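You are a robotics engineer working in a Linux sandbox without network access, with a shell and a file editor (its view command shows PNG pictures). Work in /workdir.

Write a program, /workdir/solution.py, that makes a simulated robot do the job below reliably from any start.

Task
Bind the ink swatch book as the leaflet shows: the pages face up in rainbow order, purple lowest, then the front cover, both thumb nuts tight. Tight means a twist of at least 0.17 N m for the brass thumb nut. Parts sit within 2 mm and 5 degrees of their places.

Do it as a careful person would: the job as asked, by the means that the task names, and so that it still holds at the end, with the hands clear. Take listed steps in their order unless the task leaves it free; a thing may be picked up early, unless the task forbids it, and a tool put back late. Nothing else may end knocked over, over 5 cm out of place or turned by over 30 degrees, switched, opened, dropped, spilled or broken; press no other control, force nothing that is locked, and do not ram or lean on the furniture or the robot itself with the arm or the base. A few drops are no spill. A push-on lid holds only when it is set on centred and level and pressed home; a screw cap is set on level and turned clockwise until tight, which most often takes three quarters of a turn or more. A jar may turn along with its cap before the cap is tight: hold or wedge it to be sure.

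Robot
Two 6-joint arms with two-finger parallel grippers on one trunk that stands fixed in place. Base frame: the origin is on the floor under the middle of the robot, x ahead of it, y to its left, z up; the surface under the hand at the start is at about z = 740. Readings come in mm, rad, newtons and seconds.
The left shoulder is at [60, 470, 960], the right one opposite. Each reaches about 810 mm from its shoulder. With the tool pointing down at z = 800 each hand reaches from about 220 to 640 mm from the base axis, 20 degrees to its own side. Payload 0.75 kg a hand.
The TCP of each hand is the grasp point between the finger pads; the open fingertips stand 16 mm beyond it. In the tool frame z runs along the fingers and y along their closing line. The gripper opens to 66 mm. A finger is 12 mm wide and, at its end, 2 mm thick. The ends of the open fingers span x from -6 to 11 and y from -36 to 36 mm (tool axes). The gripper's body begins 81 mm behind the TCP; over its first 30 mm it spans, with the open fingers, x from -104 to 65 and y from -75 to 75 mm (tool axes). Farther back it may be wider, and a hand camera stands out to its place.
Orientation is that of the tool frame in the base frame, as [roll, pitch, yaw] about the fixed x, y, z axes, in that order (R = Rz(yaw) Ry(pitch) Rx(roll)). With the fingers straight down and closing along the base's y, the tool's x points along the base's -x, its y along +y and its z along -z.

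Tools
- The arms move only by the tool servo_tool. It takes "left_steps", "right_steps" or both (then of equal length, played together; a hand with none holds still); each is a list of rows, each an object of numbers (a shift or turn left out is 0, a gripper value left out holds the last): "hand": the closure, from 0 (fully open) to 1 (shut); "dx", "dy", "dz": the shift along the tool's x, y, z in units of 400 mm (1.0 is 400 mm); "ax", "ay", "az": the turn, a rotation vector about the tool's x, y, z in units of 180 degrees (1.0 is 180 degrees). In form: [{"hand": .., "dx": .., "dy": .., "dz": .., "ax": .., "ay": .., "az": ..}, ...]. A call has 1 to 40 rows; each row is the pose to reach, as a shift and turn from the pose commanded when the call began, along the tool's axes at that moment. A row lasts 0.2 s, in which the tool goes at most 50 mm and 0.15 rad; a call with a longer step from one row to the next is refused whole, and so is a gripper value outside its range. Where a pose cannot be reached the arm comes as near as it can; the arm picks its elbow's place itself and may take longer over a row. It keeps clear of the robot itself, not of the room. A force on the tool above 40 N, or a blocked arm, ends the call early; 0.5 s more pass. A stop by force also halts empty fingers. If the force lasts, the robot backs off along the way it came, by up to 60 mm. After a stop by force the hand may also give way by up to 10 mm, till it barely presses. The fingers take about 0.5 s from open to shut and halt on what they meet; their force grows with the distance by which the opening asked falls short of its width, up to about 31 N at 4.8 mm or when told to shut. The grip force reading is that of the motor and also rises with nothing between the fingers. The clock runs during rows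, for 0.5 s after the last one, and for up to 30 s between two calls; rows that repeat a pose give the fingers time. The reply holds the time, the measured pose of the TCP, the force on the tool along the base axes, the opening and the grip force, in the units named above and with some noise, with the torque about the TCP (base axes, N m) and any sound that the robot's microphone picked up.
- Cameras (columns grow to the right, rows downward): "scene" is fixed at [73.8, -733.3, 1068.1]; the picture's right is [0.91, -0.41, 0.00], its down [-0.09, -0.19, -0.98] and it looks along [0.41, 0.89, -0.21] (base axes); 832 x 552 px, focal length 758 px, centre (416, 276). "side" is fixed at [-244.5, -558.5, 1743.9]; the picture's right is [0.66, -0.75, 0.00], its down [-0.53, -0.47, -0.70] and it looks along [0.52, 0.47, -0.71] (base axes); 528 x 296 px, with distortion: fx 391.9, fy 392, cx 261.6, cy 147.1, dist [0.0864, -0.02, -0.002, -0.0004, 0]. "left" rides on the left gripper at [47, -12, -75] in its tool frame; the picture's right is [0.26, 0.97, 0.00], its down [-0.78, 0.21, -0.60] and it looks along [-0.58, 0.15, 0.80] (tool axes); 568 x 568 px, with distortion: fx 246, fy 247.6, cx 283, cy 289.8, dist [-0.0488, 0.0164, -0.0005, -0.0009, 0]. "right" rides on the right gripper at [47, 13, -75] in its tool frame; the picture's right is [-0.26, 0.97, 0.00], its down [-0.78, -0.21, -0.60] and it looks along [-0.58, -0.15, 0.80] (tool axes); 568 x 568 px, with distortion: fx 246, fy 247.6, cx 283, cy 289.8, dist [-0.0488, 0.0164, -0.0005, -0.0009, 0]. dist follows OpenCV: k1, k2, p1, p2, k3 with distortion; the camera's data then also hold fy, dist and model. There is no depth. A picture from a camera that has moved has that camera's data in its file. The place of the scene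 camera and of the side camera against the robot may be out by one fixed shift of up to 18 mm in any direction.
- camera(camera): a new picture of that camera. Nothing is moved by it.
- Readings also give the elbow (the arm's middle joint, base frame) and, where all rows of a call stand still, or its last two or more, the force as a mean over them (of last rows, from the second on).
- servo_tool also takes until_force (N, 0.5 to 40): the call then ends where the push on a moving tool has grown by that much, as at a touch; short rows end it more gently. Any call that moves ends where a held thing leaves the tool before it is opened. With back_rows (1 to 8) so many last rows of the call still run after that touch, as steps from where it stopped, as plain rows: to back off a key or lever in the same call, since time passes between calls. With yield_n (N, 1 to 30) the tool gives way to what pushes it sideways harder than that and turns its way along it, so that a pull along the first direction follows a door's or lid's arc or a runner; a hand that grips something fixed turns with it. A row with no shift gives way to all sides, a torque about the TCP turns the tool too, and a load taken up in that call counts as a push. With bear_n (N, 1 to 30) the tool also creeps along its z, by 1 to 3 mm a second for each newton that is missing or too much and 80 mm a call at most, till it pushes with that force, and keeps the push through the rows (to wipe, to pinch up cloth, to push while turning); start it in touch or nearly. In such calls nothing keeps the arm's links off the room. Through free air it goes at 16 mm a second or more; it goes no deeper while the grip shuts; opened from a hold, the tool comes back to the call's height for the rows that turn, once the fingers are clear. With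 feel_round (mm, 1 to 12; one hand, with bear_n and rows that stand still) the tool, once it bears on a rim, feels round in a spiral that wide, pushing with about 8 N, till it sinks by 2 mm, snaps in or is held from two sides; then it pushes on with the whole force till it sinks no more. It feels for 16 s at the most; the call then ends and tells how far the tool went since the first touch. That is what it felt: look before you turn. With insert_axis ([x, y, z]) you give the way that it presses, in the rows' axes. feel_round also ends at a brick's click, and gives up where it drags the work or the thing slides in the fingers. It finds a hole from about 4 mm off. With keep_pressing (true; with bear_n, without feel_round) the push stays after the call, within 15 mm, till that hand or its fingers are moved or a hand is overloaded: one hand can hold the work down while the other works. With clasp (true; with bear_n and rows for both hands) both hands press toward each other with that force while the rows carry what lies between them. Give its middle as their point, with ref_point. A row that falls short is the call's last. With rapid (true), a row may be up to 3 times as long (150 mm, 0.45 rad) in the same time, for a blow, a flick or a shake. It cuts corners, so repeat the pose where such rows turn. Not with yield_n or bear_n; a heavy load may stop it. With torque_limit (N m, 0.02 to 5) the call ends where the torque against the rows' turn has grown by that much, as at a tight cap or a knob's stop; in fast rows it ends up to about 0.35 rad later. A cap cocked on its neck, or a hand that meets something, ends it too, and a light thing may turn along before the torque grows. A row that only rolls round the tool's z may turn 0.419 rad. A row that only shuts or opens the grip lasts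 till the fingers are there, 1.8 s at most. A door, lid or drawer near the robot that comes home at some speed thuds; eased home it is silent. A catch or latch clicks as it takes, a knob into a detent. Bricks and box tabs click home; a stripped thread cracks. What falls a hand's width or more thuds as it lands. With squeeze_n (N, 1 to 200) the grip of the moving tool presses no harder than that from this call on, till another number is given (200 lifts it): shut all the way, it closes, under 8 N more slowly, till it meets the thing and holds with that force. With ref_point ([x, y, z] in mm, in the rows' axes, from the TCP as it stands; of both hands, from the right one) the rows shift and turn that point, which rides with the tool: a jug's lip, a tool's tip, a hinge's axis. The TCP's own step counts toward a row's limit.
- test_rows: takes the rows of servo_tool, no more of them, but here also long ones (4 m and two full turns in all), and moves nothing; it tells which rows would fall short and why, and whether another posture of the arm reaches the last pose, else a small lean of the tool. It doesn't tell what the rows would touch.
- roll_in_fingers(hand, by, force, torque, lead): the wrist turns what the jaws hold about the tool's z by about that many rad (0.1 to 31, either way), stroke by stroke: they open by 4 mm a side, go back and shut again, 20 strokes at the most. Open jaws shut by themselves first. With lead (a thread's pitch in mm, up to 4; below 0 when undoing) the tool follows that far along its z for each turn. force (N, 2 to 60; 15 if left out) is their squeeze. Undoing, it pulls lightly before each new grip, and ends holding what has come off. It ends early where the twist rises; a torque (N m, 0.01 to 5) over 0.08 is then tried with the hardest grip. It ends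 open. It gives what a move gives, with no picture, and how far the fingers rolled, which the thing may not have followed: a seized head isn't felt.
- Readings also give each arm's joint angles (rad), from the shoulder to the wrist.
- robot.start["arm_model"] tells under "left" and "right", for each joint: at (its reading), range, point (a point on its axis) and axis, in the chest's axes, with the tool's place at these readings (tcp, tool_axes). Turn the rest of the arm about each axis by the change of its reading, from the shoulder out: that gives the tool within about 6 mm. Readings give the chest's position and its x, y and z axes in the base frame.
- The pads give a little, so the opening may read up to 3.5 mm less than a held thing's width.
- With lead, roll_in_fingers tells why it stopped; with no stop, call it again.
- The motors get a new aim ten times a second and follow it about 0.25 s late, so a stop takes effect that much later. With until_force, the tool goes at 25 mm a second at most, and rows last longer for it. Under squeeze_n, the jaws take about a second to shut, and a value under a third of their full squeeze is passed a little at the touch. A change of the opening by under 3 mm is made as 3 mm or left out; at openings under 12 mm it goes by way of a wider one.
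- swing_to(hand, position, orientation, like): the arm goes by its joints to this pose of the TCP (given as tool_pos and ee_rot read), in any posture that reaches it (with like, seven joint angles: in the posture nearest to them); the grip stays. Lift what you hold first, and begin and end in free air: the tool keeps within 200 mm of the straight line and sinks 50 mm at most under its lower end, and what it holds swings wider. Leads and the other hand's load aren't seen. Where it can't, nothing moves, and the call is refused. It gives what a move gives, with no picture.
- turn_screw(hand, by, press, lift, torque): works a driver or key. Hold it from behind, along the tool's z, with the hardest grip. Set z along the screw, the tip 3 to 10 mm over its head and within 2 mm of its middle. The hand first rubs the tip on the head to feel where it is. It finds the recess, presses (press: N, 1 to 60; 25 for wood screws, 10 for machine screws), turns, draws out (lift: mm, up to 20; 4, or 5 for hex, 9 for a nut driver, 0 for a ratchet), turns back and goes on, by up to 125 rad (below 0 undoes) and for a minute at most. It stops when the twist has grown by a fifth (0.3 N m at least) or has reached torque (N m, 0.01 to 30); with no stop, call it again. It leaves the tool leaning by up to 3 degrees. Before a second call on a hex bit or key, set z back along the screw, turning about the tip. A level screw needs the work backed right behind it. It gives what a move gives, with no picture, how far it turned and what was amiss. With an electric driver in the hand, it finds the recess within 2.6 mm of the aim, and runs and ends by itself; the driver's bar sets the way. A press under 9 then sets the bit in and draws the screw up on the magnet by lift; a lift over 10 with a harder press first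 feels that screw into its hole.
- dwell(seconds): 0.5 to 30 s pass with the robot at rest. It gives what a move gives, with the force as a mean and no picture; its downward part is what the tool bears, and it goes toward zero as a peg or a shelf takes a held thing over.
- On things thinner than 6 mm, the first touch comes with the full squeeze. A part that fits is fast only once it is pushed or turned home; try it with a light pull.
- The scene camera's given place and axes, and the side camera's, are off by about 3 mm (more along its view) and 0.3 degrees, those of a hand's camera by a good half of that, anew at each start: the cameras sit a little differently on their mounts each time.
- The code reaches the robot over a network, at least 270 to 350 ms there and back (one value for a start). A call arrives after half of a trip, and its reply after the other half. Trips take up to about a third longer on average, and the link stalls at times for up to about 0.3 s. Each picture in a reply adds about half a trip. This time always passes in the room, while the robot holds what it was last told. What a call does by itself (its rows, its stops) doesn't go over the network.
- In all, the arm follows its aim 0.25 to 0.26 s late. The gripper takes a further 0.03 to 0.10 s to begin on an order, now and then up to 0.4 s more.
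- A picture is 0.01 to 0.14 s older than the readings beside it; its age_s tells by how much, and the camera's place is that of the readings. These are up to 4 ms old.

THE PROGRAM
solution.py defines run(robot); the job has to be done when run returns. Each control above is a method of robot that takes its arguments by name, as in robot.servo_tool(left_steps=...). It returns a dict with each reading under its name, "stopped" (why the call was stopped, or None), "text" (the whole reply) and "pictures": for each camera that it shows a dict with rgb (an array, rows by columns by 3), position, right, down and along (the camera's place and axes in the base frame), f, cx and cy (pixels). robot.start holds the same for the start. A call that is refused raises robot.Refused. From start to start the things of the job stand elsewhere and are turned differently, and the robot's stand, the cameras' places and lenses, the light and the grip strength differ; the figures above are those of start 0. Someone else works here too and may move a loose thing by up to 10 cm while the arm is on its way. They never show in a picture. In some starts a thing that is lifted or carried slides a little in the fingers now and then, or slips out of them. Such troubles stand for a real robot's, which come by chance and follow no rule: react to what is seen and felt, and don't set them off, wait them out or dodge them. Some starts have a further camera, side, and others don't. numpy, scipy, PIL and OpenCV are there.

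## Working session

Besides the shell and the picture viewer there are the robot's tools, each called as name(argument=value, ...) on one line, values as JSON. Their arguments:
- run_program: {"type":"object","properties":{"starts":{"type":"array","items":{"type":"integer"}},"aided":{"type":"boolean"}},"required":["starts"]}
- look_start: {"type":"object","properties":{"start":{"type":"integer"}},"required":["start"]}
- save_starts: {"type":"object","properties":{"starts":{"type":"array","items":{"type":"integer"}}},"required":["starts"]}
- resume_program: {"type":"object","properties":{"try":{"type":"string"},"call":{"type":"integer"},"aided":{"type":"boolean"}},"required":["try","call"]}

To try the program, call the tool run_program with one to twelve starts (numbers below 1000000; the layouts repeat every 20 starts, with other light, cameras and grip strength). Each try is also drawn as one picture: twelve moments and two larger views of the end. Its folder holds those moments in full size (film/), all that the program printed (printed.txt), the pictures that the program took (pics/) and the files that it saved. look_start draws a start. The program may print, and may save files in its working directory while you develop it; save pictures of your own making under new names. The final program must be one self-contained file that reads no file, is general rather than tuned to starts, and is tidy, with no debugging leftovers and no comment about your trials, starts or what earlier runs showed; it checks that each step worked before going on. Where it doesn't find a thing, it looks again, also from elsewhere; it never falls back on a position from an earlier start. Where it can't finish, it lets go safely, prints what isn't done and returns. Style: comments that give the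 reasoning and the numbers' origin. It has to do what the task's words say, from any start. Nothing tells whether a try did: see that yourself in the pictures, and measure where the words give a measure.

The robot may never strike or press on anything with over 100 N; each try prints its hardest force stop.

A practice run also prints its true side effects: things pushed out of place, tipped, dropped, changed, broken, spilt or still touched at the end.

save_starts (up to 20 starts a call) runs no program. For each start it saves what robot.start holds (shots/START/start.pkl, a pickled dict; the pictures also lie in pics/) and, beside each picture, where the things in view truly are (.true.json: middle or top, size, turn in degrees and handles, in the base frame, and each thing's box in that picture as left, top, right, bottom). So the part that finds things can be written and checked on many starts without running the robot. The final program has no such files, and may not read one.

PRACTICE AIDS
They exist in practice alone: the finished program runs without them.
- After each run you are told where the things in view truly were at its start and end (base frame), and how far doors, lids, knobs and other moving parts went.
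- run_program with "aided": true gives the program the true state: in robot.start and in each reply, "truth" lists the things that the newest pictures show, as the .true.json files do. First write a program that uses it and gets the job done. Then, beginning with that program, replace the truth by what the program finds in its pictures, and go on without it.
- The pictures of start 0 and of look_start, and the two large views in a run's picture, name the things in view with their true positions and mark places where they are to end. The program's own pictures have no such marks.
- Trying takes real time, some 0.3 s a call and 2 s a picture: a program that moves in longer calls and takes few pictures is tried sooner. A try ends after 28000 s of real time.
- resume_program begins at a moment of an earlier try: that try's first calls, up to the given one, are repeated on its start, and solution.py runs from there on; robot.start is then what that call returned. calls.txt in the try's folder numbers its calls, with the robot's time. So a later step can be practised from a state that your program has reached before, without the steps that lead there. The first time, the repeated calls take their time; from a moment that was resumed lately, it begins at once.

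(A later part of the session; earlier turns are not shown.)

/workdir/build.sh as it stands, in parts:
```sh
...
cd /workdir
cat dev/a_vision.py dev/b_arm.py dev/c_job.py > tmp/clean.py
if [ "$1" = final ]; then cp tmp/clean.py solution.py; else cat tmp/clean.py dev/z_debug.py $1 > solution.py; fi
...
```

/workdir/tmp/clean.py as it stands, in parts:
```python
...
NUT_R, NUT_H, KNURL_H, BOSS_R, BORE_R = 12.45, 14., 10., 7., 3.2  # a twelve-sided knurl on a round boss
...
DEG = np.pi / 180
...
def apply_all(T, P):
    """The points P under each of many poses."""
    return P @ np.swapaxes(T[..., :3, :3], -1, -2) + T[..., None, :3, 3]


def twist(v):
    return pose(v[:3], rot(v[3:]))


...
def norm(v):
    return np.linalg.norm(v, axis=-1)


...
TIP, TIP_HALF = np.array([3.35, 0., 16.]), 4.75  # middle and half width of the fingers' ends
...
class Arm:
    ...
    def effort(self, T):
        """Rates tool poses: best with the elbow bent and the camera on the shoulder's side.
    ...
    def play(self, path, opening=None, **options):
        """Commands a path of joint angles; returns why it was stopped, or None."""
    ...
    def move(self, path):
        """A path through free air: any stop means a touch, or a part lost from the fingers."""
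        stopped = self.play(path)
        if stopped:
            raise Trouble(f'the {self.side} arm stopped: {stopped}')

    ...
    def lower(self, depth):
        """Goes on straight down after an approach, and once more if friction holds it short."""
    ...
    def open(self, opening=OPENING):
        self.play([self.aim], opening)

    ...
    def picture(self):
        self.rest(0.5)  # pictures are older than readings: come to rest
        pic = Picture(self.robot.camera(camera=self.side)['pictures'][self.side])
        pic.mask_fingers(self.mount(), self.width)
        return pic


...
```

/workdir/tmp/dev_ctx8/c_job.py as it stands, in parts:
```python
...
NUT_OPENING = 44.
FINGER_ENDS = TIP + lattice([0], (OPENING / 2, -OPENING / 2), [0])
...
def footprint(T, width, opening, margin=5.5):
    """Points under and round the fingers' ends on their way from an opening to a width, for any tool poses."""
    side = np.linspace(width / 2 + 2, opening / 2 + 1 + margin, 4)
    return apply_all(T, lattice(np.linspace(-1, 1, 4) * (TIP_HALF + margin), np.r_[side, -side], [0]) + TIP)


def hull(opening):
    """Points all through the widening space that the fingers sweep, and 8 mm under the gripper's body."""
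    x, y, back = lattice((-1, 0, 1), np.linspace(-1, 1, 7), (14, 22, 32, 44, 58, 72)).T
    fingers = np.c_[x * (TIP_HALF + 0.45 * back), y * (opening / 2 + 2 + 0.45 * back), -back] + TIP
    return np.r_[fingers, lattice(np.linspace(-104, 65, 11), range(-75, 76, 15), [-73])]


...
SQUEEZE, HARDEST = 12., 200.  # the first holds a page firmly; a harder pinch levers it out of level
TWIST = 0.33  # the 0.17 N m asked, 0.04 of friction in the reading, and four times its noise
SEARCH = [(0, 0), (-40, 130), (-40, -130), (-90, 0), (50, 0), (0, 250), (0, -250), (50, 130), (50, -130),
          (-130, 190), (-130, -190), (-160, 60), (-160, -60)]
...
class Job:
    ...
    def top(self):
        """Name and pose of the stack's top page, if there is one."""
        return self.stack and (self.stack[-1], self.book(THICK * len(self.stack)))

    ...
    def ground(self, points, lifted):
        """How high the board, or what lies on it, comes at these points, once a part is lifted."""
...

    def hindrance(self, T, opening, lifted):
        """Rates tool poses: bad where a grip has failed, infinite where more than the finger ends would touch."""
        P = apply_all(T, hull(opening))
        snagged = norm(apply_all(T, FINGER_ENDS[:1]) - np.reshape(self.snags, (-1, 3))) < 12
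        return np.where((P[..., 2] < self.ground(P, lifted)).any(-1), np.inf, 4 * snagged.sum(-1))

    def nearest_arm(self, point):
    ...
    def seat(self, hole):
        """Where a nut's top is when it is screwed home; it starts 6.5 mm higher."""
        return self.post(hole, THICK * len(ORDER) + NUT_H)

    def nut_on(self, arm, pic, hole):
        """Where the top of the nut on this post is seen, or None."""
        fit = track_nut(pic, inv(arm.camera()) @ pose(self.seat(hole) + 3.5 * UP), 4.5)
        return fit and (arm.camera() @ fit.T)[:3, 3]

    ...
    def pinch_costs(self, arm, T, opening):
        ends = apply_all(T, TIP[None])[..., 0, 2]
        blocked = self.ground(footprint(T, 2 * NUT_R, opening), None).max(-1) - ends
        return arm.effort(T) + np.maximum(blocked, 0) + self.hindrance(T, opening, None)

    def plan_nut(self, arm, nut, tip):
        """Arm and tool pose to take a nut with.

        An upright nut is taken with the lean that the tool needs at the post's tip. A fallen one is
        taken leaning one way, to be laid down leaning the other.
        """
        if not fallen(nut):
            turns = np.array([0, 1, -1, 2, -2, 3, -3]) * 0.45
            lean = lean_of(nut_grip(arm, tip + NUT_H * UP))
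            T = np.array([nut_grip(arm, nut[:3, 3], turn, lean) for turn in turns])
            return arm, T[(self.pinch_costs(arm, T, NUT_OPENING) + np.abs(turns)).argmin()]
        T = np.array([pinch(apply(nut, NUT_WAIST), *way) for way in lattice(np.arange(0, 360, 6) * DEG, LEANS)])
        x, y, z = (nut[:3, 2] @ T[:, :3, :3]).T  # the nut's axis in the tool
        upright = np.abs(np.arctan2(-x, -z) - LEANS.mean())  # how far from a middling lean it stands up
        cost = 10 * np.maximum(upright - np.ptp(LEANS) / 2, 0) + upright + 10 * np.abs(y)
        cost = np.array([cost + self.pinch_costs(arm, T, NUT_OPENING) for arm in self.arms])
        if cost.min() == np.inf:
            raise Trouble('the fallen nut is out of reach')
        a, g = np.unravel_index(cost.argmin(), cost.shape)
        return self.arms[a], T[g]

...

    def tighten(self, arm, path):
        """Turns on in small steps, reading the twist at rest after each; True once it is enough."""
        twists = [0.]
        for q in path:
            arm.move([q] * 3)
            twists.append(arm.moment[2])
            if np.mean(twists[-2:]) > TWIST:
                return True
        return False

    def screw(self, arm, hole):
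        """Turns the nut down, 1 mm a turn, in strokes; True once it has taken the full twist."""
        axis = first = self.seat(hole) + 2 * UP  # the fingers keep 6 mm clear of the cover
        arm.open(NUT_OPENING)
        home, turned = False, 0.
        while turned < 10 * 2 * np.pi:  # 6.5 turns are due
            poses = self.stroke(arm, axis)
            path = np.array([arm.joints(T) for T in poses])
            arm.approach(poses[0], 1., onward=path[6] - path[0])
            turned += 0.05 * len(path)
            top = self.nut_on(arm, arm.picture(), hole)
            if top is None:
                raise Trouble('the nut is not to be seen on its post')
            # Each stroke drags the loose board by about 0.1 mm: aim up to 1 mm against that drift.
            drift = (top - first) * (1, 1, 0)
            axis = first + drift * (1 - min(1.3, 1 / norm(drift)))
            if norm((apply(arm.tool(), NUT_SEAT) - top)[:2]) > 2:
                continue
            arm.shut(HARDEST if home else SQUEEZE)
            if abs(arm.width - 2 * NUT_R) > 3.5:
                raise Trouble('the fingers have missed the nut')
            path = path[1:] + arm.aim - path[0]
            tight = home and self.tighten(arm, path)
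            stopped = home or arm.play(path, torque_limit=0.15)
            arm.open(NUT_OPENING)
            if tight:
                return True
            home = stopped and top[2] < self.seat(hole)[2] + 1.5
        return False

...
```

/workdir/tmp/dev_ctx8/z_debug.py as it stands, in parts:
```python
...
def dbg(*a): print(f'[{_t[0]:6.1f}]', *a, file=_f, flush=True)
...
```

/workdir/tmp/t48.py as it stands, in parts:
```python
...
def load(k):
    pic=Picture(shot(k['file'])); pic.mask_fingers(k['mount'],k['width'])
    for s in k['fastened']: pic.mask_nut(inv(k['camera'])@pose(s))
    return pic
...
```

```bash
cd /workdir; awk '/FASTEN/{f=1} f' runs/032_start203/dbg.txt | cut -c1-230 | head -120
```

```text
[ 497.7] FASTEN [14. 40.  0.] [435.16 221.35 801.69]
[ 505.1]   approach left [437.49 219.8  849.69] x 1 miss [ 0.26 -0.28  0.58 -0.27 -0.04  0.11] lag [-1.99 10.95  4.54 -2.91  0.48  5.31] #262 F [1.7, 0.1, 1.8] M [0.0, 0.08, 0.0] w 66.1 g 0.0
[ 506.4]    #264 picture left
[ 506.4]   nut_on False
[ 506.4]     saw cover(0.89,[-0.1 -0.   0.8]) book(1.00,[-0.1 -0.   0.8]) | marks 20
[ 510.5]    #267 picture left
[ 510.5]     saw cover(0.84,[-0.2  0.1  0.5]) | marks 20
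[ 510.5]   nuts ['[333.27 141.83 765.62] yaw 0.0 tilt [-0.32 -0.14]', '[333.81 221.42 767.74] yaw -0.0 tilt [-0.81  0.45]']
[ 519.1]   open went [-1.11  0.38 -2.12  0.21  0.21  0.  ] #269 F [0.5, -0.1, -0.1] M [0.0, 0.02, -0.02] w 43.0 g 0.1
[ 521.5]   approach left [335.88 219.53 797.74] x 1 miss [ 0.98 -0.93  0.85  0.16  0.02 -0.13] lag [-2.46 10.    8.12 -1.73 -3.18  5.01] #270 F [-0.1, 0.4, 1.0] M [0.03, 0.07, 0.01] w 43.0 g 0.1
[ 522.9]    #272 picture left
[ 522.9]     saw  | marks 20
[ 522.9] RECOVER <run_path>.Trouble: the nut is no longer where it was
[ 526.8]   open went [-0.18  0.7  -1.01  0.05  0.05  0.24] #273 F [0.2, 0.5, 1.7] M [0.0, 0.05, 0.01] w 66.1 g 0.0
[ 526.8] CHECKPOINT 273
[ 526.8] FASTEN [14. 40.  0.] [435.26 221.68 801.8 ]
[ 532.5]   approach left [437.59 220.13 849.8 ] x 1 miss [-0.3  -0.48  0.46 -0.4   0.01  0.01] lag [-2.05 10.84  7.17 -3.8  -1.97  6.4 ] #275 F [0.6, -0.8, 1.5] M [0.01, 0.12, 0.03] w 66.1 g 0.0
[ 533.8]    #277 picture left
[ 533.8]   nut_on False
[ 533.8]     saw cover(0.90,[-0.1 -0.   1. ]) book(1.00,[-0.1 -0.   1. ]) | marks 22
[ 538.1]    #280 picture left
[ 538.1]     saw cover(0.89,[-0.7  0.4  1.5]) | marks 22
[ 538.1]   nuts ['[369.24 185.72 766.91] yaw 0.0 tilt [-0.47 -0.76]']
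[ 547.0]   open went [-0.24 -1.09 -0.05 -0.25 -0.05 -0.5 ] #282 F [-0.7, 1.9, 0.3] M [0.02, 0.07, 0.04] w 43.8 g 0.0
[ 549.4]   approach left [371.3  183.82 796.91] x 1 miss [ 1.25  0.43  0.64 -0.2  -0.2   0.02] lag [-0.73 11.88  6.53 -3.95 -0.09  7.71] #283 F [0.6, 0.2, 1.7] M [0.07, 0.07, 0.02] w 43.8 g 0.1
[ 550.7]    #285 picture left
[ 550.7]     saw  | marks 22
[ 555.1]   approach left [371.07 183.74 808.93] x 1 miss [ 0.62 -0.05 -0.24  0.1  -0.05  0.05] lag [-0.71 11.29  7.3  -3.24 -0.41  7.  ] #286 F [0.5, -0.5, 2.3] M [0.05, 0.09, -0.03] w 43.8 g 0.1
[ 556.5]   lower 4.8 went [-0.31  0.15 -4.4   0.03 -0.02  0.04] #287 F [1.0, -1.0, 1.7] M [0.08, 0.06, 0.02] w 43.8 g 0.1
[ 558.0]   shut went [-0.33  0.76 -1.02  0.19  0.2  -0.07] #288 F [-1.6, 1.2, 0.3] M [-0.06, -0.02, -0.01] w 0.0 g 23.2
[ 558.0] RECOVER <run_path>.Trouble: the grip on the nut part reads 0.0 mm
[ 559.4]   open went [-0.1  0.2 -0.2  0.  -0.   0. ] #289 F [0.0, 0.5, 0.6] M [0.04, 0.02, 0.04] w 66.1 g 0.0
[ 559.4] CHECKPOINT 289
[ 559.4] FASTEN [14. 40.  0.] [435.11 221.41 801.93]
[ 564.9]   approach left [437.44 219.86 849.93] x 1 miss [-0.66 -0.3  -0.8  -0.1   0.03  0.15] lag [-0.89 11.31  6.35 -3.84  0.65  6.35] #291 F [0.8, -0.6, 0.9] M [0.03, 0.09, 0.03] w 66.1 g 0.0
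[ 566.3]    #293 picture left
[ 566.3]   nut_on False
[ 566.3]     saw cover(0.89,[-0.1 -0.   0.8]) book(1.00,[-0.1 -0.   0.7]) | marks 24
[ 570.4]    #296 picture left
[ 570.4]     saw cover(0.84,[-0.4 -0.1  0.4]) | marks 24
[ 570.4]   nuts ['[369.76 185.51 766.49] yaw 0.0 tilt [-0.45 -0.07]', '[333.73 141.55 765.74] yaw 0.0 tilt [-0.43 -0.27]']
[ 577.6]   open went [-0.19 -0.19 -0.4   0.    0.    0.  ] #298 F [-0.5, -0.6, 1.1] M [0.01, 0.05, -0.01] w 44.1 g 0.0
[ 580.1]   approach left [371.82 183.62 796.49] x 1 miss [ 0.2   1.26 -0.05 -0.07 -0.02 -0.03] lag [ 0.29 12.24  4.52 -4.19  2.04  7.95] #299 F [0.4, -1.0, 1.2] M [0.08, 0.07, 0.05] w 44.1 g 0.1
[ 581.5]    #301 picture left
[ 581.5]     saw  | marks 24
[ 585.8]   approach left [371.04 183.68 809.03] x 1 miss [-0.31 -0.63 -0.75  0.19  0.   -0.16] lag [-0.52 11.27  5.31 -3.27  1.54  7.4 ] #302 F [-0.3, -0.8, 1.0] M [0.04, 0.03, 0.01] w 44.1 g 0.1
[ 588.4]   lower 4.3 went [ 0.63  0.87 -4.4  -0.05 -0.11  0.17] #304 F [-0.1, -0.5, -0.1] M [0.04, 0.09, 0.0] w 44.1 g 0.1
[ 589.9]   shut went [-0.62  0.76 -1.22  0.2   0.21  0.05] #305 F [-1.4, 1.5, 0.7] M [-0.03, -0.08, 0.0] w 0.0 g 21.4
[ 589.9] RECOVER <run_path>.Trouble: the grip on the nut part reads 0.0 mm
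[ 591.3]   open went [-0.12  0.08 -0.1   0.07  0.09 -0.01] #306 F [0.2, 0.3, 1.3] M [0.01, 0.04, 0.03] w 66.1 g 0.1
[ 591.3] CHECKPOINT 306
[ 591.3] FASTEN [14. 40.  0.] [435.79 221.62 802.03]
[ 596.8]   approach left [438.12 220.08 850.03] x 1 miss [-0.81 -0.81 -0.77  0.05  0.35  0.25] lag [-1.06  9.69  6.84 -4.54 -0.72  5.6 ] #308 F [-0.6, 1.0, 0.3] M [-0.02, -0.09, 0.02] w 66.1 g 0.0
[ 598.1]    #310 picture left
[ 598.1]   nut_on False
[ 598.1]     saw cover(0.87,[-0.2 -0.   1.2]) book(1.00,[-0.2 -0.   1.2]) | marks 26
[ 602.6]    #313 picture left
[ 602.6]     saw  | marks 26
[ 602.6]   nuts ['[333.34 141.3  766.53] yaw 0.0 tilt [-0.85 -0.64]', '[369.17 185.14 767.4 ] yaw -0.0 tilt [ 1.17 -1.07]']
[ 611.8]   open went [-0.17  0.44 -0.6  -0.08 -0.12  0.3 ] #315 F [0.2, -0.5, 1.3] M [0.05, 0.06, 0.01] w 44.1 g 0.0
[ 614.2]   approach left [371.94 185.57 797.4 ] x 1 miss [ 0.92  1.18  0.75  0.15 -0.07 -0.12] lag [ 0.07 10.46  7.13 -2.55 -2.22  6.59] #316 F [0.8, -0.1, 1.3] M [0.04, 0.06, 0.0] w 44.1 g 0.0
[ 615.6]    #318 picture left
[ 615.6]     saw  | marks 26
[ 622.4]   approach left [371.54 185.68 778.64] x 2 miss [-0.07  0.29  0.67 -0.02 -0.11 -0.07] lag [-1.34 12.39  7.62 -1.62 -3.33  6.55] #320 F [0.2, -0.5, 1.3] M [0.06, 0.08, 0.03] w 44.1 g 0.0
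[ 623.8]   lower 5.7 went [-0.07  0.44 -6.    0.08  0.1   0.16] #321 F [-0.3, -0.2, 0.5] M [0.04, 0.07, 0.01] w 44.1 g 0.1
[ 625.2]   shut went [-0.09  0.11 -0.4   0.   -0.    0.  ] #322 F [0.2, 0.3, 0.8] M [0.07, 0.05, -0.03] w 23.8 g 30.1
[ 628.6]    #325 picture left
[ 628.6]     saw  | marks 26
[ 628.6]   held [369.07 185.91 813.13] yaw -171.1 tilt [ 1.39 -0.28] slip [ 0.16  0.22  1.28 -1.1   0.64  0.01]
[ 635.6]   approach left [437.53 220.17 833.8 ] x 1 miss [-0.79 -0.65 -0.57 -0.14 -0.01 -0.02] lag [-1.82 12.64  6.37 -2.42 -1.79  6.65] #327 F [0.6, -0.1, 0.4] M [0.03, 0.07, 0.0] w 23.8 g 29.9
[ 637.0]    #329 picture left
[ 637.0]     saw cover(0.82,[-0.1  0.1  0.3]) | marks 26
[ 637.0]   held [434.11 220.98 827.3 ] yaw 146.3 tilt [0.17 0.05] slip [-0.29 -0.06 -0.88 -0.22 -0.05  0.  ]
[ 652.3]   approach left [437.28 220.3  824.22] x 4 miss [-0.84  0.01  0.05  0.   -0.12 -0.03] lag [-2.6  10.03  7.64 -4.23 -2.98  6.77] #333 F [-0.2, -0.2, -0.1] M [0.05, 0.07, 0.03] w 23.8 g 29.8
[ 654.1]   lower 9.5 went [ 1.08  0.12 -8.79 -0.01 -0.12  0.21] #334 F [1.0, -0.3, 5.6] M [0.12, 0.09, 0.02] w 23.8 g 30.0
[ 655.5]    #336 picture left
[ 655.5]     saw cover(0.72,[-0.2  0.3  0.1]) | marks 26
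[ 655.5]   held [435.25 221.75 810.05] yaw 146.5 tilt [-0.14 -0.19] slip [ 0.06 -0.06  0.08  0.14  0.02 -0.  ]
[ 657.4]   open went [-1.11  0.73 -1.61  0.17  0.36 -0.01] #337 F [-1.9, 1.6, 1.4] M [-0.07, -0.03, 0.02] w 43.8 g 0.2
[ 657.4] CHECKPOINT 337
[ 657.4] FASTEN [14. 40.  0.] [434.9  221.56 802.23]
[ 663.9]   approach left [437.24 220.01 850.23] x 1 miss [-0.35  0.86  1.   -0.11  0.03 -0.28] lag [-1.96 11.43  6.48 -4.91 -3.    9.41] #339 F [-0.2, -0.3, 1.7] M [0.02, 0.08, -0.01] w 43.8 g 0.0
[ 665.2]    #341 picture left
[ 665.2]   nut_on (array([-0.02,  0.14,  7.07]), 'in tool', array([-0.88, -0.42, 34.53]))
[ 666.9]   open went [ 0.21  0.08 -0.29  0.01  0.12 -0.01] #342 F [0.2, -0.8, 1.6] M [-0.01, 0.05, -0.01] w 43.8 g 0.1
[ 670.8]   approach left [437.56 222.44 811.23] x 1 miss [-0.1  -0.17  0.06 -0.13  0.07  0.22] lag [-1.74 11.51  6.41 -5.88 -2.92  9.03] #343 F [0.2, -0.4, 1.3] M [0.04, 0.07, 0.01] w 43.8 g 0.1
[ 672.1]    #345 picture left
[ 672.1]   nut_on (array([ 0.  , -0.44,  7.22]), 'in tool', array([-0.18, -0.52, -5.57]))
[ 675.0]   shut went [-0.69 -0.38 -1.31  0.04 -0.04  0.19] #346 F [0.9, -1.9, 0.8] M [0.0, 0.07, 0.03] w 23.1 g 11.0
[ 683.1]   stroke None [435.74 220.14 809.09] q-aim [-2.5  -6.1  -7.65  8.22  2.58 -2.15] #347 F [1.4, 0.3, 7.3] M [0.05, 0.06, 0.03] w 22.8 g 10.0
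[ 684.4]   open went [-0.2  -0.09 -0.2  -0.   -0.02 -0.28] #348 F [-1.1, 0.3, 0.6] M [-0.02, -0.04, -0.02] w 43.8 g 0.1
[ 690.7]   approach left [437.56 222.57 811.23] x 1 miss [-0.01  0.1   0.45 -0.11  0.02  0.32] lag [-1.44 11.95  6.15 -6.57 -2.86  8.03] #349 F [1.2, -1.0, 1.7] M [0.03, 0.08, 0.01] w 43.8 g 0.0
[ 692.0]    #351 picture left
[ 692.0]   nut_on (array([ 0.02, -0.46,  7.29]), 'in tool', array([ 0.04, -0.9 , -5.26]))
[ 695.0]   shut went [-0.46 -0.39 -0.77 -0.12  0.01  0.01] #352 F [0.1, -1.8, 1.3] M [0.08, 0.09, -0.01] w 23.8 g 10.5
[ 703.0]   stroke None [435.63 219.34 809.5 ] q-aim [-0.89 -5.82 -9.89  9.28  4.41 -2.35] #353 F [-0.6, -0.6, 6.2] M [0.08, 0.01, 0.05] w 22.8 g 9.5
[ 704.3]   open went [ 0.    0.01 -0.1  -0.01 -0.03 -0.4 ] #354 F [-0.7, 0.5, 0.8] M [-0.02, -0.01, 0.01] w 43.8 g 0.0
[ 710.6]   approach left [437.56 222.58 811.23] x 1 miss [ 0.52  0.1  -0.34 -0.14  0.06  0.15] lag [-0.86 11.52  6.53 -7.52 -2.67  8.36] #355 F [0.7, -0.2, 1.3] M [0.04, 0.09, 0.0] w 43.8 g 0.1
[ 711.9]    #357 picture left
[ 711.9]   nut_on (array([-0.22, -0.42,  7.06]), 'in tool', array([ 0.74, -0.62, -5.8 ]))
[ 714.9]   shut went [-0.3  -0.26 -1.22  0.05 -0.11  0.02] #358 F [1.5, -2.7, 1.1] M [0.07, 0.09, -0.01] w 23.8 g 9.9
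[ 722.9]   stroke None [435.54 219.38 808.98] q-aim [-0.48 -6.5  -7.08  8.13  0.23 -4.41] #359 F [-1.1, -1.8, 2.3] M [0.02, -0.1, 0.04] w 22.8 g 11.3
[ 724.2]   open went [-0.23  0.2  -0.23  0.11  0.01 -0.12] #360 F [0.6, -0.6, 0.1] M [0.03, 0.03, -0.03] w 43.8 g 0.0
[ 734.3]   approach left [437.63 222.57 811.23] x 2 miss [ 0.21  0.69  0.53 -0.04  0.08 -0.14] lag [-1.72  9.59 10.06 -6.38 -3.8   3.79] #362 F [-0.5, -0.3, 0.6] M [0.02, 0.03, 0.03] w 43.8 g 0.1
[ 735.6]    #364 picture left
[ 735.6]   nut_on (array([-0.38, -0.12,  6.5 ]), 'in tool', array([ 0.88, -0.91, -4.26]))
[ 738.7]   shut went [ 0.08 -0.86 -0.22  0.06 -0.15  0.01] #365 F [0.9, -2.0, 2.9] M [0.07, 0.12, -0.01] w 24.1 g 10.7
[ 746.8]   stroke None [435.63 219.42 810.28] q-aim [ 0.76 -8.57 -7.41  6.22 -2.46  3.41] #366 F [1.6, -1.6, 9.9] M [0.09, 0.04, 0.04] w 22.8 g 10.8
[ 748.0]   open went [-0.32  0.18 -0.31  0.09  0.1  -0.34] #367 F [-0.1, 0.6, 0.8] M [-0.09, -0.05, 0.01] w 43.8 g 0.0
[ 754.3]   approach left [437.68 222.47 811.23] x 1 miss [ 0.1  -0.15  0.15 -0.19 -0.16 -0.12] lag [-1.6  10.21  9.11 -6.85 -2.22  4.81] #368 F [0.7, -0.7, 1.2] M [0.04, 0.09, 0.04] w 43.8 g 0.0
[ 755.6]    #370 picture left
[ 755.6]   nut_on (array([-0.12, -0.13,  6.15]), 'in tool', array([ 0.21, -0.14, -4.4 ]))
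[ 758.7]   shut went [-1.38 -0.24 -1.46  0.35  0.25  0.  ] #371 F [0.2, -0.3, 2.0] M [0.06, 0.03, 0.01] w 24.1 g 10.7
[ 766.8]   stroke None [435.49 220.77 808.72] q-aim [-1.39 -4.83 -8.66  4.18  2.19  2.8 ] #372 F [1.4, -1.2, 7.5] M [0.03, 0.04, 0.09] w 22.8 g 11.4
[ 768.0]   open went [-0.18  0.01 -0.09 -0.06 -0.03 -0.33] #373 F [0.0, 0.9, 0.2] M [-0.04, -0.07, -0.02] w 43.8 g 0.0
[ 778.0]   approach left [437.6  222.48 811.23] x 2 miss [ 0.92 -0.18  0.02  0.02 -0.05  0.16] lag [-1.67  9.09  9.47 -7.19 -3.72  1.72] #375 F [0.2, -0.9, 1.4] M [0.04, 0.1, 0.02] w 43.8 g 0.0
[ 779.3]    #377 picture left
[ 779.3]   nut_on (array([ 0.04, -0.21,  5.9 ]), 'in tool', array([ 0.78, -0.03, -4.19]))
[ 782.1]   shut went [-0.46 -0.06 -0.89 -0.09 -0.13 -0.49] #378 F [1.6, -1.5, 3.5] M [0.05, 0.09, -0.01] w 24.1 g 10.8
[ 790.2]   stroke None [435.56 219.39 809.4 ] q-aim [-0.69 -6.33 -7.08 10.19 -1.31  1.91] #379 F [-1.0, -1.7, 2.2] M [0.01, -0.11, 0.03] w 22.8 g 11.5
```

```bash
cd /workdir; cat > tmp/t50.py <<'EOF'
import re,glob,pickle,numpy as np
np.set_printoptions(precision=2,suppress=True,linewidth=220)
for d in sorted(glob.glob('runs/032_*')+glob.glob('runs/014_*')):
    L=pickle.load(open(d+'/log.pkl','rb'))
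    g=[r[s+'_grip_force'] for n,name,k,r in L if k.get('squeeze_n',0)>15 for s in('left','right') if s+'_steps' in k and r[s+'_gripper_width']>15]
    txt=open(d+'/dbg.txt').read()
    out=[]
    for part in txt.split('FASTEN')[1:]:
        z=[float(m.split()[-1]) for m in [x.replace(',',' ') for x in re.findall(r'nut_on \(array\(\[([^\]]*)\]',part)]]
        if len(z)>2: out.append(f'first {z[0]:.1f},{z[1]:.1f} last {z[-3]:.1f},{z[-2]:.1f} above {z[-1]:.1f} n={len(z)}')
    print(d[5:],f'grip {np.median(g):.1f}',' | '.join(out))
    snd={l for n,name,k,r in L for l in r['text'].split('\n') if 'sound' in l.lower() or 'heard' in l.lower()}
    if snd: print('    ',snd)
EOF
python3 tmp/t50.py
```

```text
014_start20 grip 33.0 first 6.6,7.2 last 0.8,0.7 above 0.1 n=27 | first 6.5,6.7 last 1.2,1.2 above -0.1 n=30
014_start26 grip 26.4 first 6.4,7.0 last 0.4,0.3 above -0.1 n=27 | first 6.4,6.9 last 0.8,0.9 above -0.2 n=27
014_start28 grip 33.0 first 7.0,7.0 last 0.8,1.0 above 0.6 n=26 | first 6.5,7.1 last 0.8,0.6 above -0.1 n=26
014_start29 grip 26.1 first 6.2,6.7 last 0.6,0.7 above -0.3 n=28 | first 5.7,6.6 last 0.8,0.8 above -0.5 n=28
014_start31 grip 33.2 first 6.4,7.1 last 0.6,0.6 above 0.2 n=28 | first 6.4,7.0 last 0.8,0.5 above 0.3 n=26
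014_start32 grip 33.0 first 6.8,6.8 last 1.2,0.8 above 0.2 n=26 | first 6.3,6.9 last 0.7,0.7 above 0.2 n=26
014_start36 grip 30.8 first 5.5,6.5 last 0.0,0.2 above -0.8 n=27 | first 5.5,6.4 last 0.1,-0.6 above -0.3 n=26
014_start39 grip 30.9 first 5.4,6.3 last 0.1,-0.0 above -1.2 n=28 | first 6.9,7.3 last 1.4,1.5 above 0.1 n=44
014_start47 grip 33.2 first 6.1,6.6 last 0.6,0.6 above -0.1 n=27 | first 7.0,6.7 last 0.9,1.6 above 0.7 n=38
032_start200 grip 32.7 first 7.0,7.1 last 1.2,0.8 above 1.4 n=26 | first 6.1,7.0 last 0.8,1.1 above -0.0 n=34
032_start202 grip 33.0 first 7.0,7.0 last 1.3,1.1 above 0.8 n=27 | first 6.8,7.0 last 1.1,1.0 above 0.7 n=27
032_start203 grip 30.1 first 7.1,7.2 last 1.1,1.1 above 1.6 n=26 | first 1.5,1.5 last 1.5,1.3 above 0.7 n=4 | first 7.3,7.1 last 1.2,1.2 above 0.6 n=27
032_start205 grip 33.4 first 6.8,6.8 last 0.1,0.7 above 0.1 n=28 | first 6.3,6.3 last 0.2,0.4 above -0.0 n=28
032_start207 grip 33.0 first 5.9,6.5 last 0.8,0.3 above -0.1 n=28 | first 6.7,6.4 last 0.7,0.6 above 0.3 n=36
032_start208 grip 31.0 first 6.9,7.0 last 1.2,1.2 above 0.8 n=27 | first 7.2,6.9 last 0.9,1.0 above 0.8 n=29
032_start210 grip 30.0 first 7.7,7.2 last 1.4,1.6 above 1.1 n=28 | first 7.0,7.2 last 1.2,1.3 above 1.6 n=29 | first 1.3,1.3 last 1.3,1.0 above 1.3 n=4
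032_start212 grip 20.1 first 6.5,6.6 last 0.7,1.3 above 0.9 n=35 | first 0.8,0.7 last 0.7,0.5 above -0.2 n=4 | first 6.3,6.4 last 0.3,1.2 above -0.4 n=32
032_start214 grip 33.0 first 7.0,6.7 last 0.7,0.8 above 0.8 n=27 | first 6.7,6.8 last 0.6,0.5 above 0.4 n=28
032_start215 grip 33.1 first 7.2,7.3 last 1.4,1.4 above 0.8 n=26 | first 7.2,6.9 last 1.1,1.6 above 0.7 n=27
032_start216 grip 21.0 first 6.2,6.2 last 0.2,0.1 above 0.2 n=36 | first -0.4,-0.0 last 0.0,-0.1 above 0.0 n=6 | first 6.2,6.2 last -0.0,0.1 above -0.1 n=30
032_start217 grip 29.9 first 7.5,7.1 last 1.3,1.4 above 1.9 n=27 | first 1.0,1.7 last 1.0,2.3 above 0.9 n=5 | first 5.8,6.9 last 1.4,1.0 above -0.6 n=29
```

```bash
cd /workdir; grep -n -B14 -A3 "1.6 mm off" runs/032_start217/dbg.txt | cut -c1-250; grep -n -B3 -A25 "held thing left" runs/032_start217/dbg.txt | cut -c1-220 | head -60
```

```text
165-[ 364.8]     saw yellow(0.91,[0.1 0.  0.3]) red(0.90,[ 0.1 -0.2  0. ]) book(0.20,[0.3 0.6 0.3]) | marks 13
166-[ 370.3]   approach right [ 461.99 -155.25  796.31] x 1 miss [ 0.46  1.32 -0.77 -0.04  0.02 -0.03] lag [-1.87 -3.29  6.13  3.83 -4.   -0.78] #184 F [-1.2, -0.9, 1.4] M [0.04, -0.07, -0.05] w 66.1 g 0.1
167-[ 371.5]    #186 picture right
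168-[ 371.5]     saw cover(0.72,[-0.  -4.5  0.8]) orange(0.94,[ 0.1 -0.3  0. ]) | marks 13
169-[ 374.6]   approach right [ 460.42 -156.73  779.51] x 1 miss [0.18 0.29 0.59 0.24 0.01 0.01] lag [-1.52 -2.87  5.9   2.47 -3.58  0.41] #187 F [-0.7, -0.1, 1.6] M [-0.02, 0.06, 0.01] w 66.1 g 0.1
170-[ 376.0]   lower 5.6 went [ 0.13 -0.05 -5.   -0.   -0.   -0.01] #188 F [-0.1, -0.5, 0.8] M [-0.05, 0.06, 0.03] w 66.1 g 0.1
171-[ 378.2]   shut went [-0.2  -0.21 -1.31 -0.12  0.11  0.01] #189 F [-2.5, -1.2, 3.3] M [0.03, 0.04, -0.02] w 47.1 g 10.9
172-[ 381.5]    #192 picture right
173-[ 381.5]     saw  | marks 13
174-[ 381.5]   held [ 462.74 -155.35  808.46] yaw 0.3 tilt [-0.3  -0.76] slip [ 0.24 -0.32  0.83 -0.07 -0.95  0.02]
175-[ 388.3]   approach right [371.62  34.18 825.67] x 1 miss [ 0.27  1.13  0.79 -0.09  0.21  0.27] lag [ -1.43  -6.99  15.03   1.55 -10.03   1.97] #194 F [0.4, 1.7, 1.5] M [-0.05, 0.05, 0.0] w 47.1 g 10.2
176-[ 389.6]    #196 picture right
177-[ 389.6]     saw cover(0.88,[-5.2 -0.2  7.1]) | marks 14
178-[ 389.6]   held [371.8   36.95 813.95] yaw 0.6 tilt [-0.05  0.48] slip [ 0.01 -0.07  0.06  0.05  0.26 -0.01]
179:[ 426.3] RECOVER <run_path>.Trouble: the right arm stays 1.6 mm off its aim
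180-[ 435.3]   approach right [ 460.31 -156.34  794.62] x 1 miss [ 0.53 -0.32  0.63 -0.01 -0.06  0.11] lag [ 0.54  1.36  0.17  1.24 -0.17  2.85] #209 F [-0.4, 0.0, 1.4] M [-0.07, 0.08, 0.03] w 47.1 g 10.8
181-[ 437.7]   approach right [ 460.31 -156.34  779.62] x 1 miss [ 0.59  1.74  1.63  0.05 -0.4   0.17] lag [-1.72  2.75  1.75  3.98  1.14  1.21] #210 F [1.2, 0.9, -0.2] M [-0.06, 0.06, 0.04] w 47.1 g 11.0
182-[ 439.3]   lower 6.6 went [-1.34 -1.19 -7.61  0.04  0.28  0.02] #211 F [-0.9, -0.8, 2.3] M [-0.11, 0.01, 0.03] w 47.1 g 11.2
55-[ 124.6]    #64 picture left
56-[ 124.6]     saw cover(0.84,[-0.2 -0.2 -1.2]) | marks 9
57-[ 124.6]   held [456.58 228.56 807.51] yaw 0.2 tilt [0.51 1.89] slip [ 0.25 -0.63  0.59 -0.05  1.28  0.07]
58:[ 128.7]    #65 servo_tool ['stopped in row 10 (left hand): the held thing left the tool; the commanded pose is now the measured one']
59:[ 128.7] RECOVER <run_path>.Trouble: the left arm stopped: stopped in row 10 (left hand): the held thing left the tool; the commanded pose is now the measured one
60-[ 132.9]   open went [ 0.  -0.1  0.1 -0.   0.  -0. ] #67 F [-0.8, 2.8, -1.4] M [-0.07, -0.02, -0.01] w 66.1 g 0.0
61-[ 132.9] BIND blue False book [372.66  36.38 764.45] yaw 0.6 tilt [0. 0.]
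62-[ 137.0]    #70 picture left
63-[ 137.0]     saw blue(0.95,[-0.  0.  0.]) | marks 10
64-[ 137.0]   plan left [1. 0. 0. 0.] relay False
65-[ 137.0]   rehearse
66-[ 141.0]    #73 picture left
67-[ 141.0]     saw purple(0.94,[-0.1  0.1  0. ]) orange(0.99,[-0.3  0.3  0.2]) cover(0.88,[ 0.1 -0.1  0.7]) book(0.82,[-0.   0.2  0.1]) | marks 10
68-[ 145.8]    #76 picture left
69-[ 145.8]     saw cover(0.97,[ 0.2 -0.4  0.2]) purple(0.92,[-0.2 -0.   0.1]) book(0.48,[0.7 0.4 0.1]) | marks 10
70-[ 151.4]    #79 picture left
71-[ 151.4]     saw purple(0.92,[-0.1  0.   0. ]) orange(0.99,[-0.3  0.7  0.8]) book(0.87,[-0.1  0.1  0. ]) | marks 10
72-[ 156.9]   approach left [450.89 195.66 795.93] x 1 miss [-0.54  1.12  0.96  0.16 -0.38  0.07] lag [ -1.66  13.69   0.47 -12.     1.81   4.94] #81 F [-1.8, 0.7, 0.5] M [-0.05, -0.04, 0.01] w 66.1 g 0.1
73-[ 158.2]    #83 picture left
74-[ 158.2]     saw cover(0.81,[0.1 0.9 0.2]) blue(0.95,[-0.  0. -0.]) | marks 10
75-[ 175.8]   approach left [450.08 196.13 779.03] x 5 miss [ 0.59  1.24  0.74  0.08 -0.19  0.04] lag [-1.5  17.7   0.62 -2.9   1.36  1.07] #88 F [0.2, -0.2, 2.0] M [0.05, 0.07, 0.01] w 66.1 g 0.1
76-[ 177.2]   lower 5.7 went [-0.31 -0.15 -7.55  0.02  0.16 -0.02] #89 F [-1.6, 0.5, 0.6] M [0.07, 0.05, 0.02] w 66.1 g 0.1
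77-[ 179.3]   shut went [-0.19 -0.21 -0.49 -0.01  0.11 -0.23] #90 F [-1.7, 1.0, 1.9] M [-0.09, -0.04, -0.01] w 47.1 g 11.4
78-[ 182.6]    #93 picture left
79-[ 182.6]     saw  | marks 10
80-[ 182.6]   held [449.05 200.2  806.56] yaw -0.3 tilt [ 0.45 -0.24] slip [ 0.22 -1.05  2.01  0.09 -0.79  0.09]
81-[ 189.2]   approach left [372.41  34.27 824.13] x 1 miss [ 0.93  1.41  0.03  0.26 -0.24  0.02] lag [-1.09 18.56 -0.93  0.96  1.34 -0.02] #95 F [1.0, -2.3, 0.9] M [0.07, 0.06, 0.0] w 47.1 g 11.3
82-[ 190.5]    #97 picture left
83-[ 190.5]     saw orange(1.00,[-0.7  1.6  1.5]) | marks 10
84-[ 190.5]   held [373.44  38.46 814.19] yaw 0.6 tilt [ 0.36 -0.08] slip [ 0.01  0.05 -0.   -0.03  0.16 -0.02]
```

```bash
cd /workdir; cat > tmp/t51.py <<'EOF'
import pickle,numpy as np,re,glob
np.set_printoptions(precision=3,suppress=True,linewidth=220)
L=pickle.load(open('runs/032_start217/log.pkl','rb'))
for n,name,k,r in L:
    if 194<=n<=207 and name=='servo_tool': print(n,r['right_tool_pos'],np.round(r['right_ee_rot'],3),r['right_joint angles'],r['right_ft_force'])
import collections
c=collections.Counter()
for d in glob.glob('runs/032_*'):
    for m in re.findall(r'approach \w+ \[.*?\] x (\d+)',open(d+'/dbg.txt').read()): c[int(m)]+=1
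print(sorted(c.items()))
EOF
python3 tmp/t51.py; grep -h "approach" runs/032_*/dbg.txt | awk '{for(i=1;i<=NF;i++) if($i=="x" && $(i+1)>=7) print}' | cut -c1-200
```

```text
194 [372.7, 34.5, 829.2] [ 3.117  0.094 -1.541] [0.991, 0.995, 0.0, 0.728, 0.075, 1.356, -0.625] [0.4, 1.7, 1.5]
197 [371.7, 33.6, 818.2] [ 3.126  0.1   -1.548] [0.993, 0.988, 0.0, 0.778, 0.072, 1.304, -0.618] [0.8, 1.4, 1.4]
198 [373.3, 31.4, 817.8] [ 3.129  0.094 -1.546] [0.991, 0.986, 0.0, 0.784, 0.066, 1.302, -0.621] [0.9, 1.8, 1.1]
199 [373.1, 34.2, 817.5] [ 3.124  0.096 -1.543] [0.991, 1.004, 0.0, 0.752, 0.072, 1.319, -0.625] [0.9, 0.6, 0.4]
200 [371.3, 35.2, 819.7] [ 3.122  0.098 -1.543] [0.995, 0.998, 0.0, 0.754, 0.072, 1.321, -0.621] [1.2, 1.3, 1.8]
201 [371.0, 30.8, 814.7] [ 3.119  0.086 -1.546] [0.993, 0.997, 0.0, 0.773, 0.068, 1.316, -0.62] [-2.7, -3.5, 1.4]
202 [373.3, 34.7, 817.2] [ 3.131  0.094 -1.545] [0.995, 1.004, 0.0, 0.752, 0.063, 1.316, -0.618] [0.0, 0.5, 0.3]
203 [372.4, 33.7, 821.6] [ 3.131  0.101 -1.544] [0.993, 0.983, 0.0, 0.778, 0.068, 1.306, -0.62] [1.0, 0.8, 0.6]
204 [373.8, 34.8, 817.8] [ 3.128  0.098 -1.543] [0.991, 1.002, 0.0, 0.754, 0.07, 1.314, -0.623] [1.3, 1.8, 0.6]
205 [370.6, 34.0, 818.4] [ 3.126  0.096 -1.545] [0.997, 0.991, 0.0, 0.773, 0.068, 1.309, -0.618] [1.2, 1.7, 0.7]
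206 [373.8, 34.1, 818.2] [ 3.124  0.096 -1.545] [0.991, 1.004, 0.0, 0.749, 0.07, 1.321, -0.623] [1.0, 2.2, 0.6]
[(1, 811), (2, 223), (3, 100), (4, 52), (5, 18), (6, 12), (7, 2)]
[ 372.5]   approach left [519.62  75.27 819.18] x 7 miss [ 0.12 -0.83  0.96 -0.24  0.07  0.27] lag [-1.95 22.69 -5.58 -2.3   3.52 -2.8 ] #179 F [1.2, -0.8, 0.7] M [0.05, 0.03, -0.03] w 47.2 g 10.2
[ 536.6]   approach left [511.4  136.45 781.84] x 7 miss [ 1.46 -0.35  0.38 -0.18 -0.05 -0.07] lag [-2.94  8.25  5.78 -5.03 -0.95 -0.78] #253 F [1.1, -1.5, 1.8] M [0.07, 0.08, 0.0] w 66.0 g 0.1
```

```bash
cd /workdir; python3 - <<'EOF'
p='dev/c_job.py'; s=open(p).read()
def rep(a,b):
    global s
    assert s.count(a)==1,(s.count(a),a); s=s.replace(a,b)
rep('''TWIST = 0.33  # the 0.17 N m asked, 0.04 of friction in the reading, and four times its noise
''','''# The twist to be read: 0.17 as asked, 0.04 of the wrist's friction, and a margin for noise of 0.02.
# The pads slip on the knurl at about 0.014 for each newton, so a weak grip has to do with less margin.
TWISTS = (0.33, 0.29, 0.26, 0.23)
''')
rep('''    def hindrance(self, T, opening, lifted):
        """Rates tool poses: bad where a grip has failed, infinite where more than the finger ends would touch."""
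        P = apply_all(T, hull(opening))
        snagged = norm(apply_all(T, FINGER_ENDS[:1]) - np.reshape(self.snags, (-1, 3))) < 12
        return np.where((P[..., 2] < self.ground(P, lifted)).any(-1), np.inf, 4 * snagged.sum(-1))
''','''    def hindrance(self, T, opening, lifted, price=np.inf):
        """Rates tool poses: bad where a grip has failed, and at a price per mm that the hull sinks in."""
        P = apply_all(T, hull(opening))
        depth = (self.ground(P, lifted) - P[..., 2]).max(-1)
        snagged = norm(apply_all(T, FINGER_ENDS[:1]) - np.reshape(self.snags, (-1, 3))) < 12
        return np.where(depth > 0, price * (abs(depth) + 3), 0) + 4 * snagged.sum(-1)
''')
rep('''        ends = apply_all(T, TIP[None])[..., 0, 2]
        blocked = self.ground(footprint(T, 2 * NUT_R, opening), None).max(-1) - ends
        return arm.effort(T) + np.maximum(blocked, 0) + self.hindrance(T, opening, None)
''','''        """A nut may lie right beside the book, so here the hull's margin may be used up."""
        ends = apply_all(T, TIP[None])[..., 0, 2]
        blocked = self.ground(footprint(T, 2 * NUT_R, opening), None).max(-1) - ends
        return arm.effort(T) + np.maximum(blocked, 0) + self.hindrance(T, opening, None, 2.)
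''')
rep('''            turns = np.array([0, 1, -1, 2, -2, 3, -3]) * 0.45
''','''            turns = np.arange(-90, 91, 7.5) * DEG
''')
rep('''    def nut_on(self, arm, pic, hole):''','''    def seated(self, top, hole):
        return top is not None and top[2] < self.seat(hole)[2] + 3

    def nut_on(self, arm, pic, hole):''')
rep('''    def tighten(self, arm, path):
        """Turns on in small steps, reading the twist at rest after each; True once it is enough."""
        twists = [0.]
        for q in path:
            arm.move([q] * 3)
            twists.append(arm.moment[2])
            if np.mean(twists[-2:]) > TWIST:
                return True
        return False
''','''    def tighten(self, arm, path, goal):
        """Turns on in small steps until the twist, read at rest, passes the goal; returns its peak."""
        twists, peak = [0.], 0.
        for q in path:
            arm.move([q] * 3)
            twists.append(arm.moment[2])
            peak = max(peak, np.mean(twists[-2:]))
            if peak > goal:
                break
        return peak
''')
rep('''        """Turns the nut down, 1 mm a turn, in strokes; True once it has taken the full twist."""
''','''        """Turns the nut down, 1 mm a turn, in strokes; True once it has taken the full twist.

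        It runs down under a light grip. Once that meets resistance, the hardest grip takes over.
        """
''')
rep('''        home, turned = False, 0.
        while turned < 10 * 2 * np.pi:  # 6.5 turns are due
''','''        home, turns, goals = False, 0., list(TWISTS)
        while turns < 10:  # 6.5 are due
''')
rep('''            turned += 0.05 * len(path)
''','''            turns += 0.05 * len(path) / (2 * np.pi)
''')
rep('''            tight = home and self.tighten(arm, path)
            stopped = home or arm.play(path, torque_limit=0.15)
            arm.open(NUT_OPENING)
            if tight:
                return True
            home = stopped and top[2] < self.seat(hole)[2] + 1.5
''','''            peak = self.tighten(arm, path, goals[0]) if home else 0.
            resisted = peak > 0.12 if home else arm.play(path, torque_limit=0.15)
            arm.open(NUT_OPENING)
            if peak > goals[0]:
                return True
            if peak > goals[-1]:
                goals.pop(0)
            home = (resisted or turns > 8) and self.seated(top, hole)
''')
rep('''        top = self.nut_on(arm, arm.picture(), hole)
        if tight and top is not None and top[2] < self.seat(hole)[2] + 1.5:
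''','''        if tight and self.seated(self.nut_on(arm, arm.picture(), hole), hole):
''')
open(p,'w').write(s)
EOF
./build.sh; cat tmp/t_plan.py | head -40; cat dev/x7.py; grep -h "shut went" runs/032_start212/dbg.txt | head -12 | cut -c1-160
```

```text
1637 solution.py
import sys,time,pickle; sys.path.insert(0,'dev')
exec(open('tmp/off.py').read())
from truthfit import BOOK
LAY=dict(purple=(0,-190),blue=(88,190),green=(-88,-190),yellow=(-88,190),orange=(88,-190),red=(0,190),cover=(92,0))
seen=set()
for s in range(20):
    if BOOK[s] in seen: continue
    seen.add(BOOK[s])
    class Rb: start=pickle.load(open(f'shots/{s}/start.pkl','rb'))
    j=Job.__new__(Job); j.arms=[Arm(Rb,h) for h in('left','right')]; j.map=m=Map(j.arms); j.rests={}; j.stack=[]; j.nuts=[]; j.load=None; j.snags=[]
    for a in j.arms: a.error[1]=float(sys.argv[1])*DEG
    def put(n,T): m.index[n]=len(m.marks); m.marks.append(np.r_[T[:3,3],yaw_of(T)]); m.latest[n]=T
    for n,p in LAY.items(): put(n,flat((*np.add(BOOK[s],p),763))); j.rests[n]=m.index[n]
    put('book',flat((*BOOK[s],765)))
    print('layout',s,BOOK[s],'nut leans',[ (round(lean_of(nut_grip(a,j.seat(h)+2*UP))/DEG,1),len(j.stroke(a,j.seat(h)+2*UP))) for h in HOLES for a in [j.nearest_arm(j.post(h))]])
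    t0=time.time()
    for n in ORDER:
        txt=''
        for _ in range(4):
            try: a,g,stop=j.plan(n,m.place(n))
            except TypeError as t: txt+=str(t); break
            c=CHOICES[np.abs(GRIPS-g).sum((1,2)).argmin()]*[1,1,57.3,57.3]
            txt+=f' {a.side[0]}{c.round().astype(int).tolist()} sp{a.spare(m.place(n)@g):.0f}/{a.spare((j.book(37) if stop is None else stop)@g):.0f}'
            if stop is None: break
            txt+=f' -> {(stop[:2,3]-BOOK[s]).round()} {yaw_of(stop)/DEG:.0f} |'; put(n,stop)
        if '->' in txt or 'reach' in txt or abs(c[1])>24: print('   ',n,txt)
        j.stack.append(n); put(n,j.book(3*len(j.stack)))
    print('    t',round(time.time()-t0,1))
CASES = [('019_start111', 426, 426, 'cover'), ('019_start101', 342, 342, 'orange'), ('019_start104', 37, 37, 'purple'),
         ('019_start119', 168, 189, 'green'), ('019_start113', 4, 73, 'purple'), ('019_start118', 618, 617, 'nut')]
def _run(robot):
    for run_, n0, n1, what in CASES:
        r = {n: r for n, _, _, r in pickle.load(open(f'/workdir/runs/{run_}/log.pkl', 'rb'))}[n1]
        if norm(np.subtract(r['left_tool_pos'], robot.start['left_tool_pos'])) + norm(np.subtract(r['right_tool_pos'], robot.start['right_tool_pos'])) < 3: break
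    else: raise SystemExit('no case')
    j = restore(robot, run_, n0); advance(j, robot, run_, n0, n1); j.briefed.clear()
    if n1 > n0: j.map.forget(what)
    if what == 'nut':
        j.persist(j.fasten, HOLES[1])
    else: j.persist(j.bind, what)
    print('done'); truth(robot, what)
[  38.1]   shut went [-0.36  1.96 -4.75  0.41  0.13 -0.09] #20 F [2.6, -2.4, 8.0] M [0.16, 0.08, 0.01] w 47.2 g 10.3
[ 118.1]   shut went [ 0.5   0.52 -1.1   0.1  -0.23  0.12] #64 F [1.8, -0.3, 4.4] M [0.1, 0.03, 0.02] w 47.2 g 11.2
[ 171.8]   shut went [ 0.09  1.79 -4.37  0.69  0.06 -0.01] #92 F [-4.6, 5.9, 0.7] M [-0.05, -0.07, -0.06] w 47.2 g 10.4
[ 223.3]   shut went [-1.13  0.27 -1.55  0.31  0.26 -0.05] #119 F [-0.9, -0.2, 3.2] M [0.1, -0.04, 0.01] w 47.2 g 11.9
[ 273.2]   shut went [-0.1  -0.3  -0.5  -0.    0.11 -0.03] #144 F [1.7, 1.3, 3.8] M [-0.11, 0.1, 0.0] w 47.2 g 11.6
[ 336.7]   shut went [ 1.53 -0.89 -0.16 -0.41 -0.2   0.03] #171 F [1.5, -3.3, 6.5] M [0.1, -0.02, -0.01] w 47.2 g 10.9
[ 393.7]   shut went [-1.    0.71 -2.33  0.24 -0.03 -0.5 ] #200 F [-1.3, -1.1, 2.7] M [-0.11, -0.08, 0.02] w 47.2 g 12.1
[ 446.2]   shut went [-0.15  0.91 -3.61  0.   -0.    0.02] #228 F [1.7, -2.7, 7.8] M [0.12, 0.03, 0.03] w 47.2 g 11.5
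[ 507.0]   shut went [-0.07  0.11 -0.49 -0.12 -0.03 -0.11] #259 F [0.6, -1.0, 4.0] M [0.08, 0.04, 0.0] w 24.0 g 19.7
[ 546.4]   shut went [-0.27 -0.2  -0.99 -0.15  0.2  -0.06] #280 F [0.4, -1.7, 1.2] M [0.04, 0.06, 0.04] w 24.1 g 11.1
[ 570.3]   shut went [-0.73 -0.2  -2.05  0.36 -0.05 -0.17] #287 F [1.2, -2.4, 1.8] M [0.06, 0.09, -0.02] w 22.6 g 11.6
[ 593.9]   shut went [-0.3  -0.39 -0.29 -0.09 -0.13 -0.05] #294 F [1.4, -2.3, 1.6] M [-0.05, 0.0, 0.05] w 23.8 g 11.3
```

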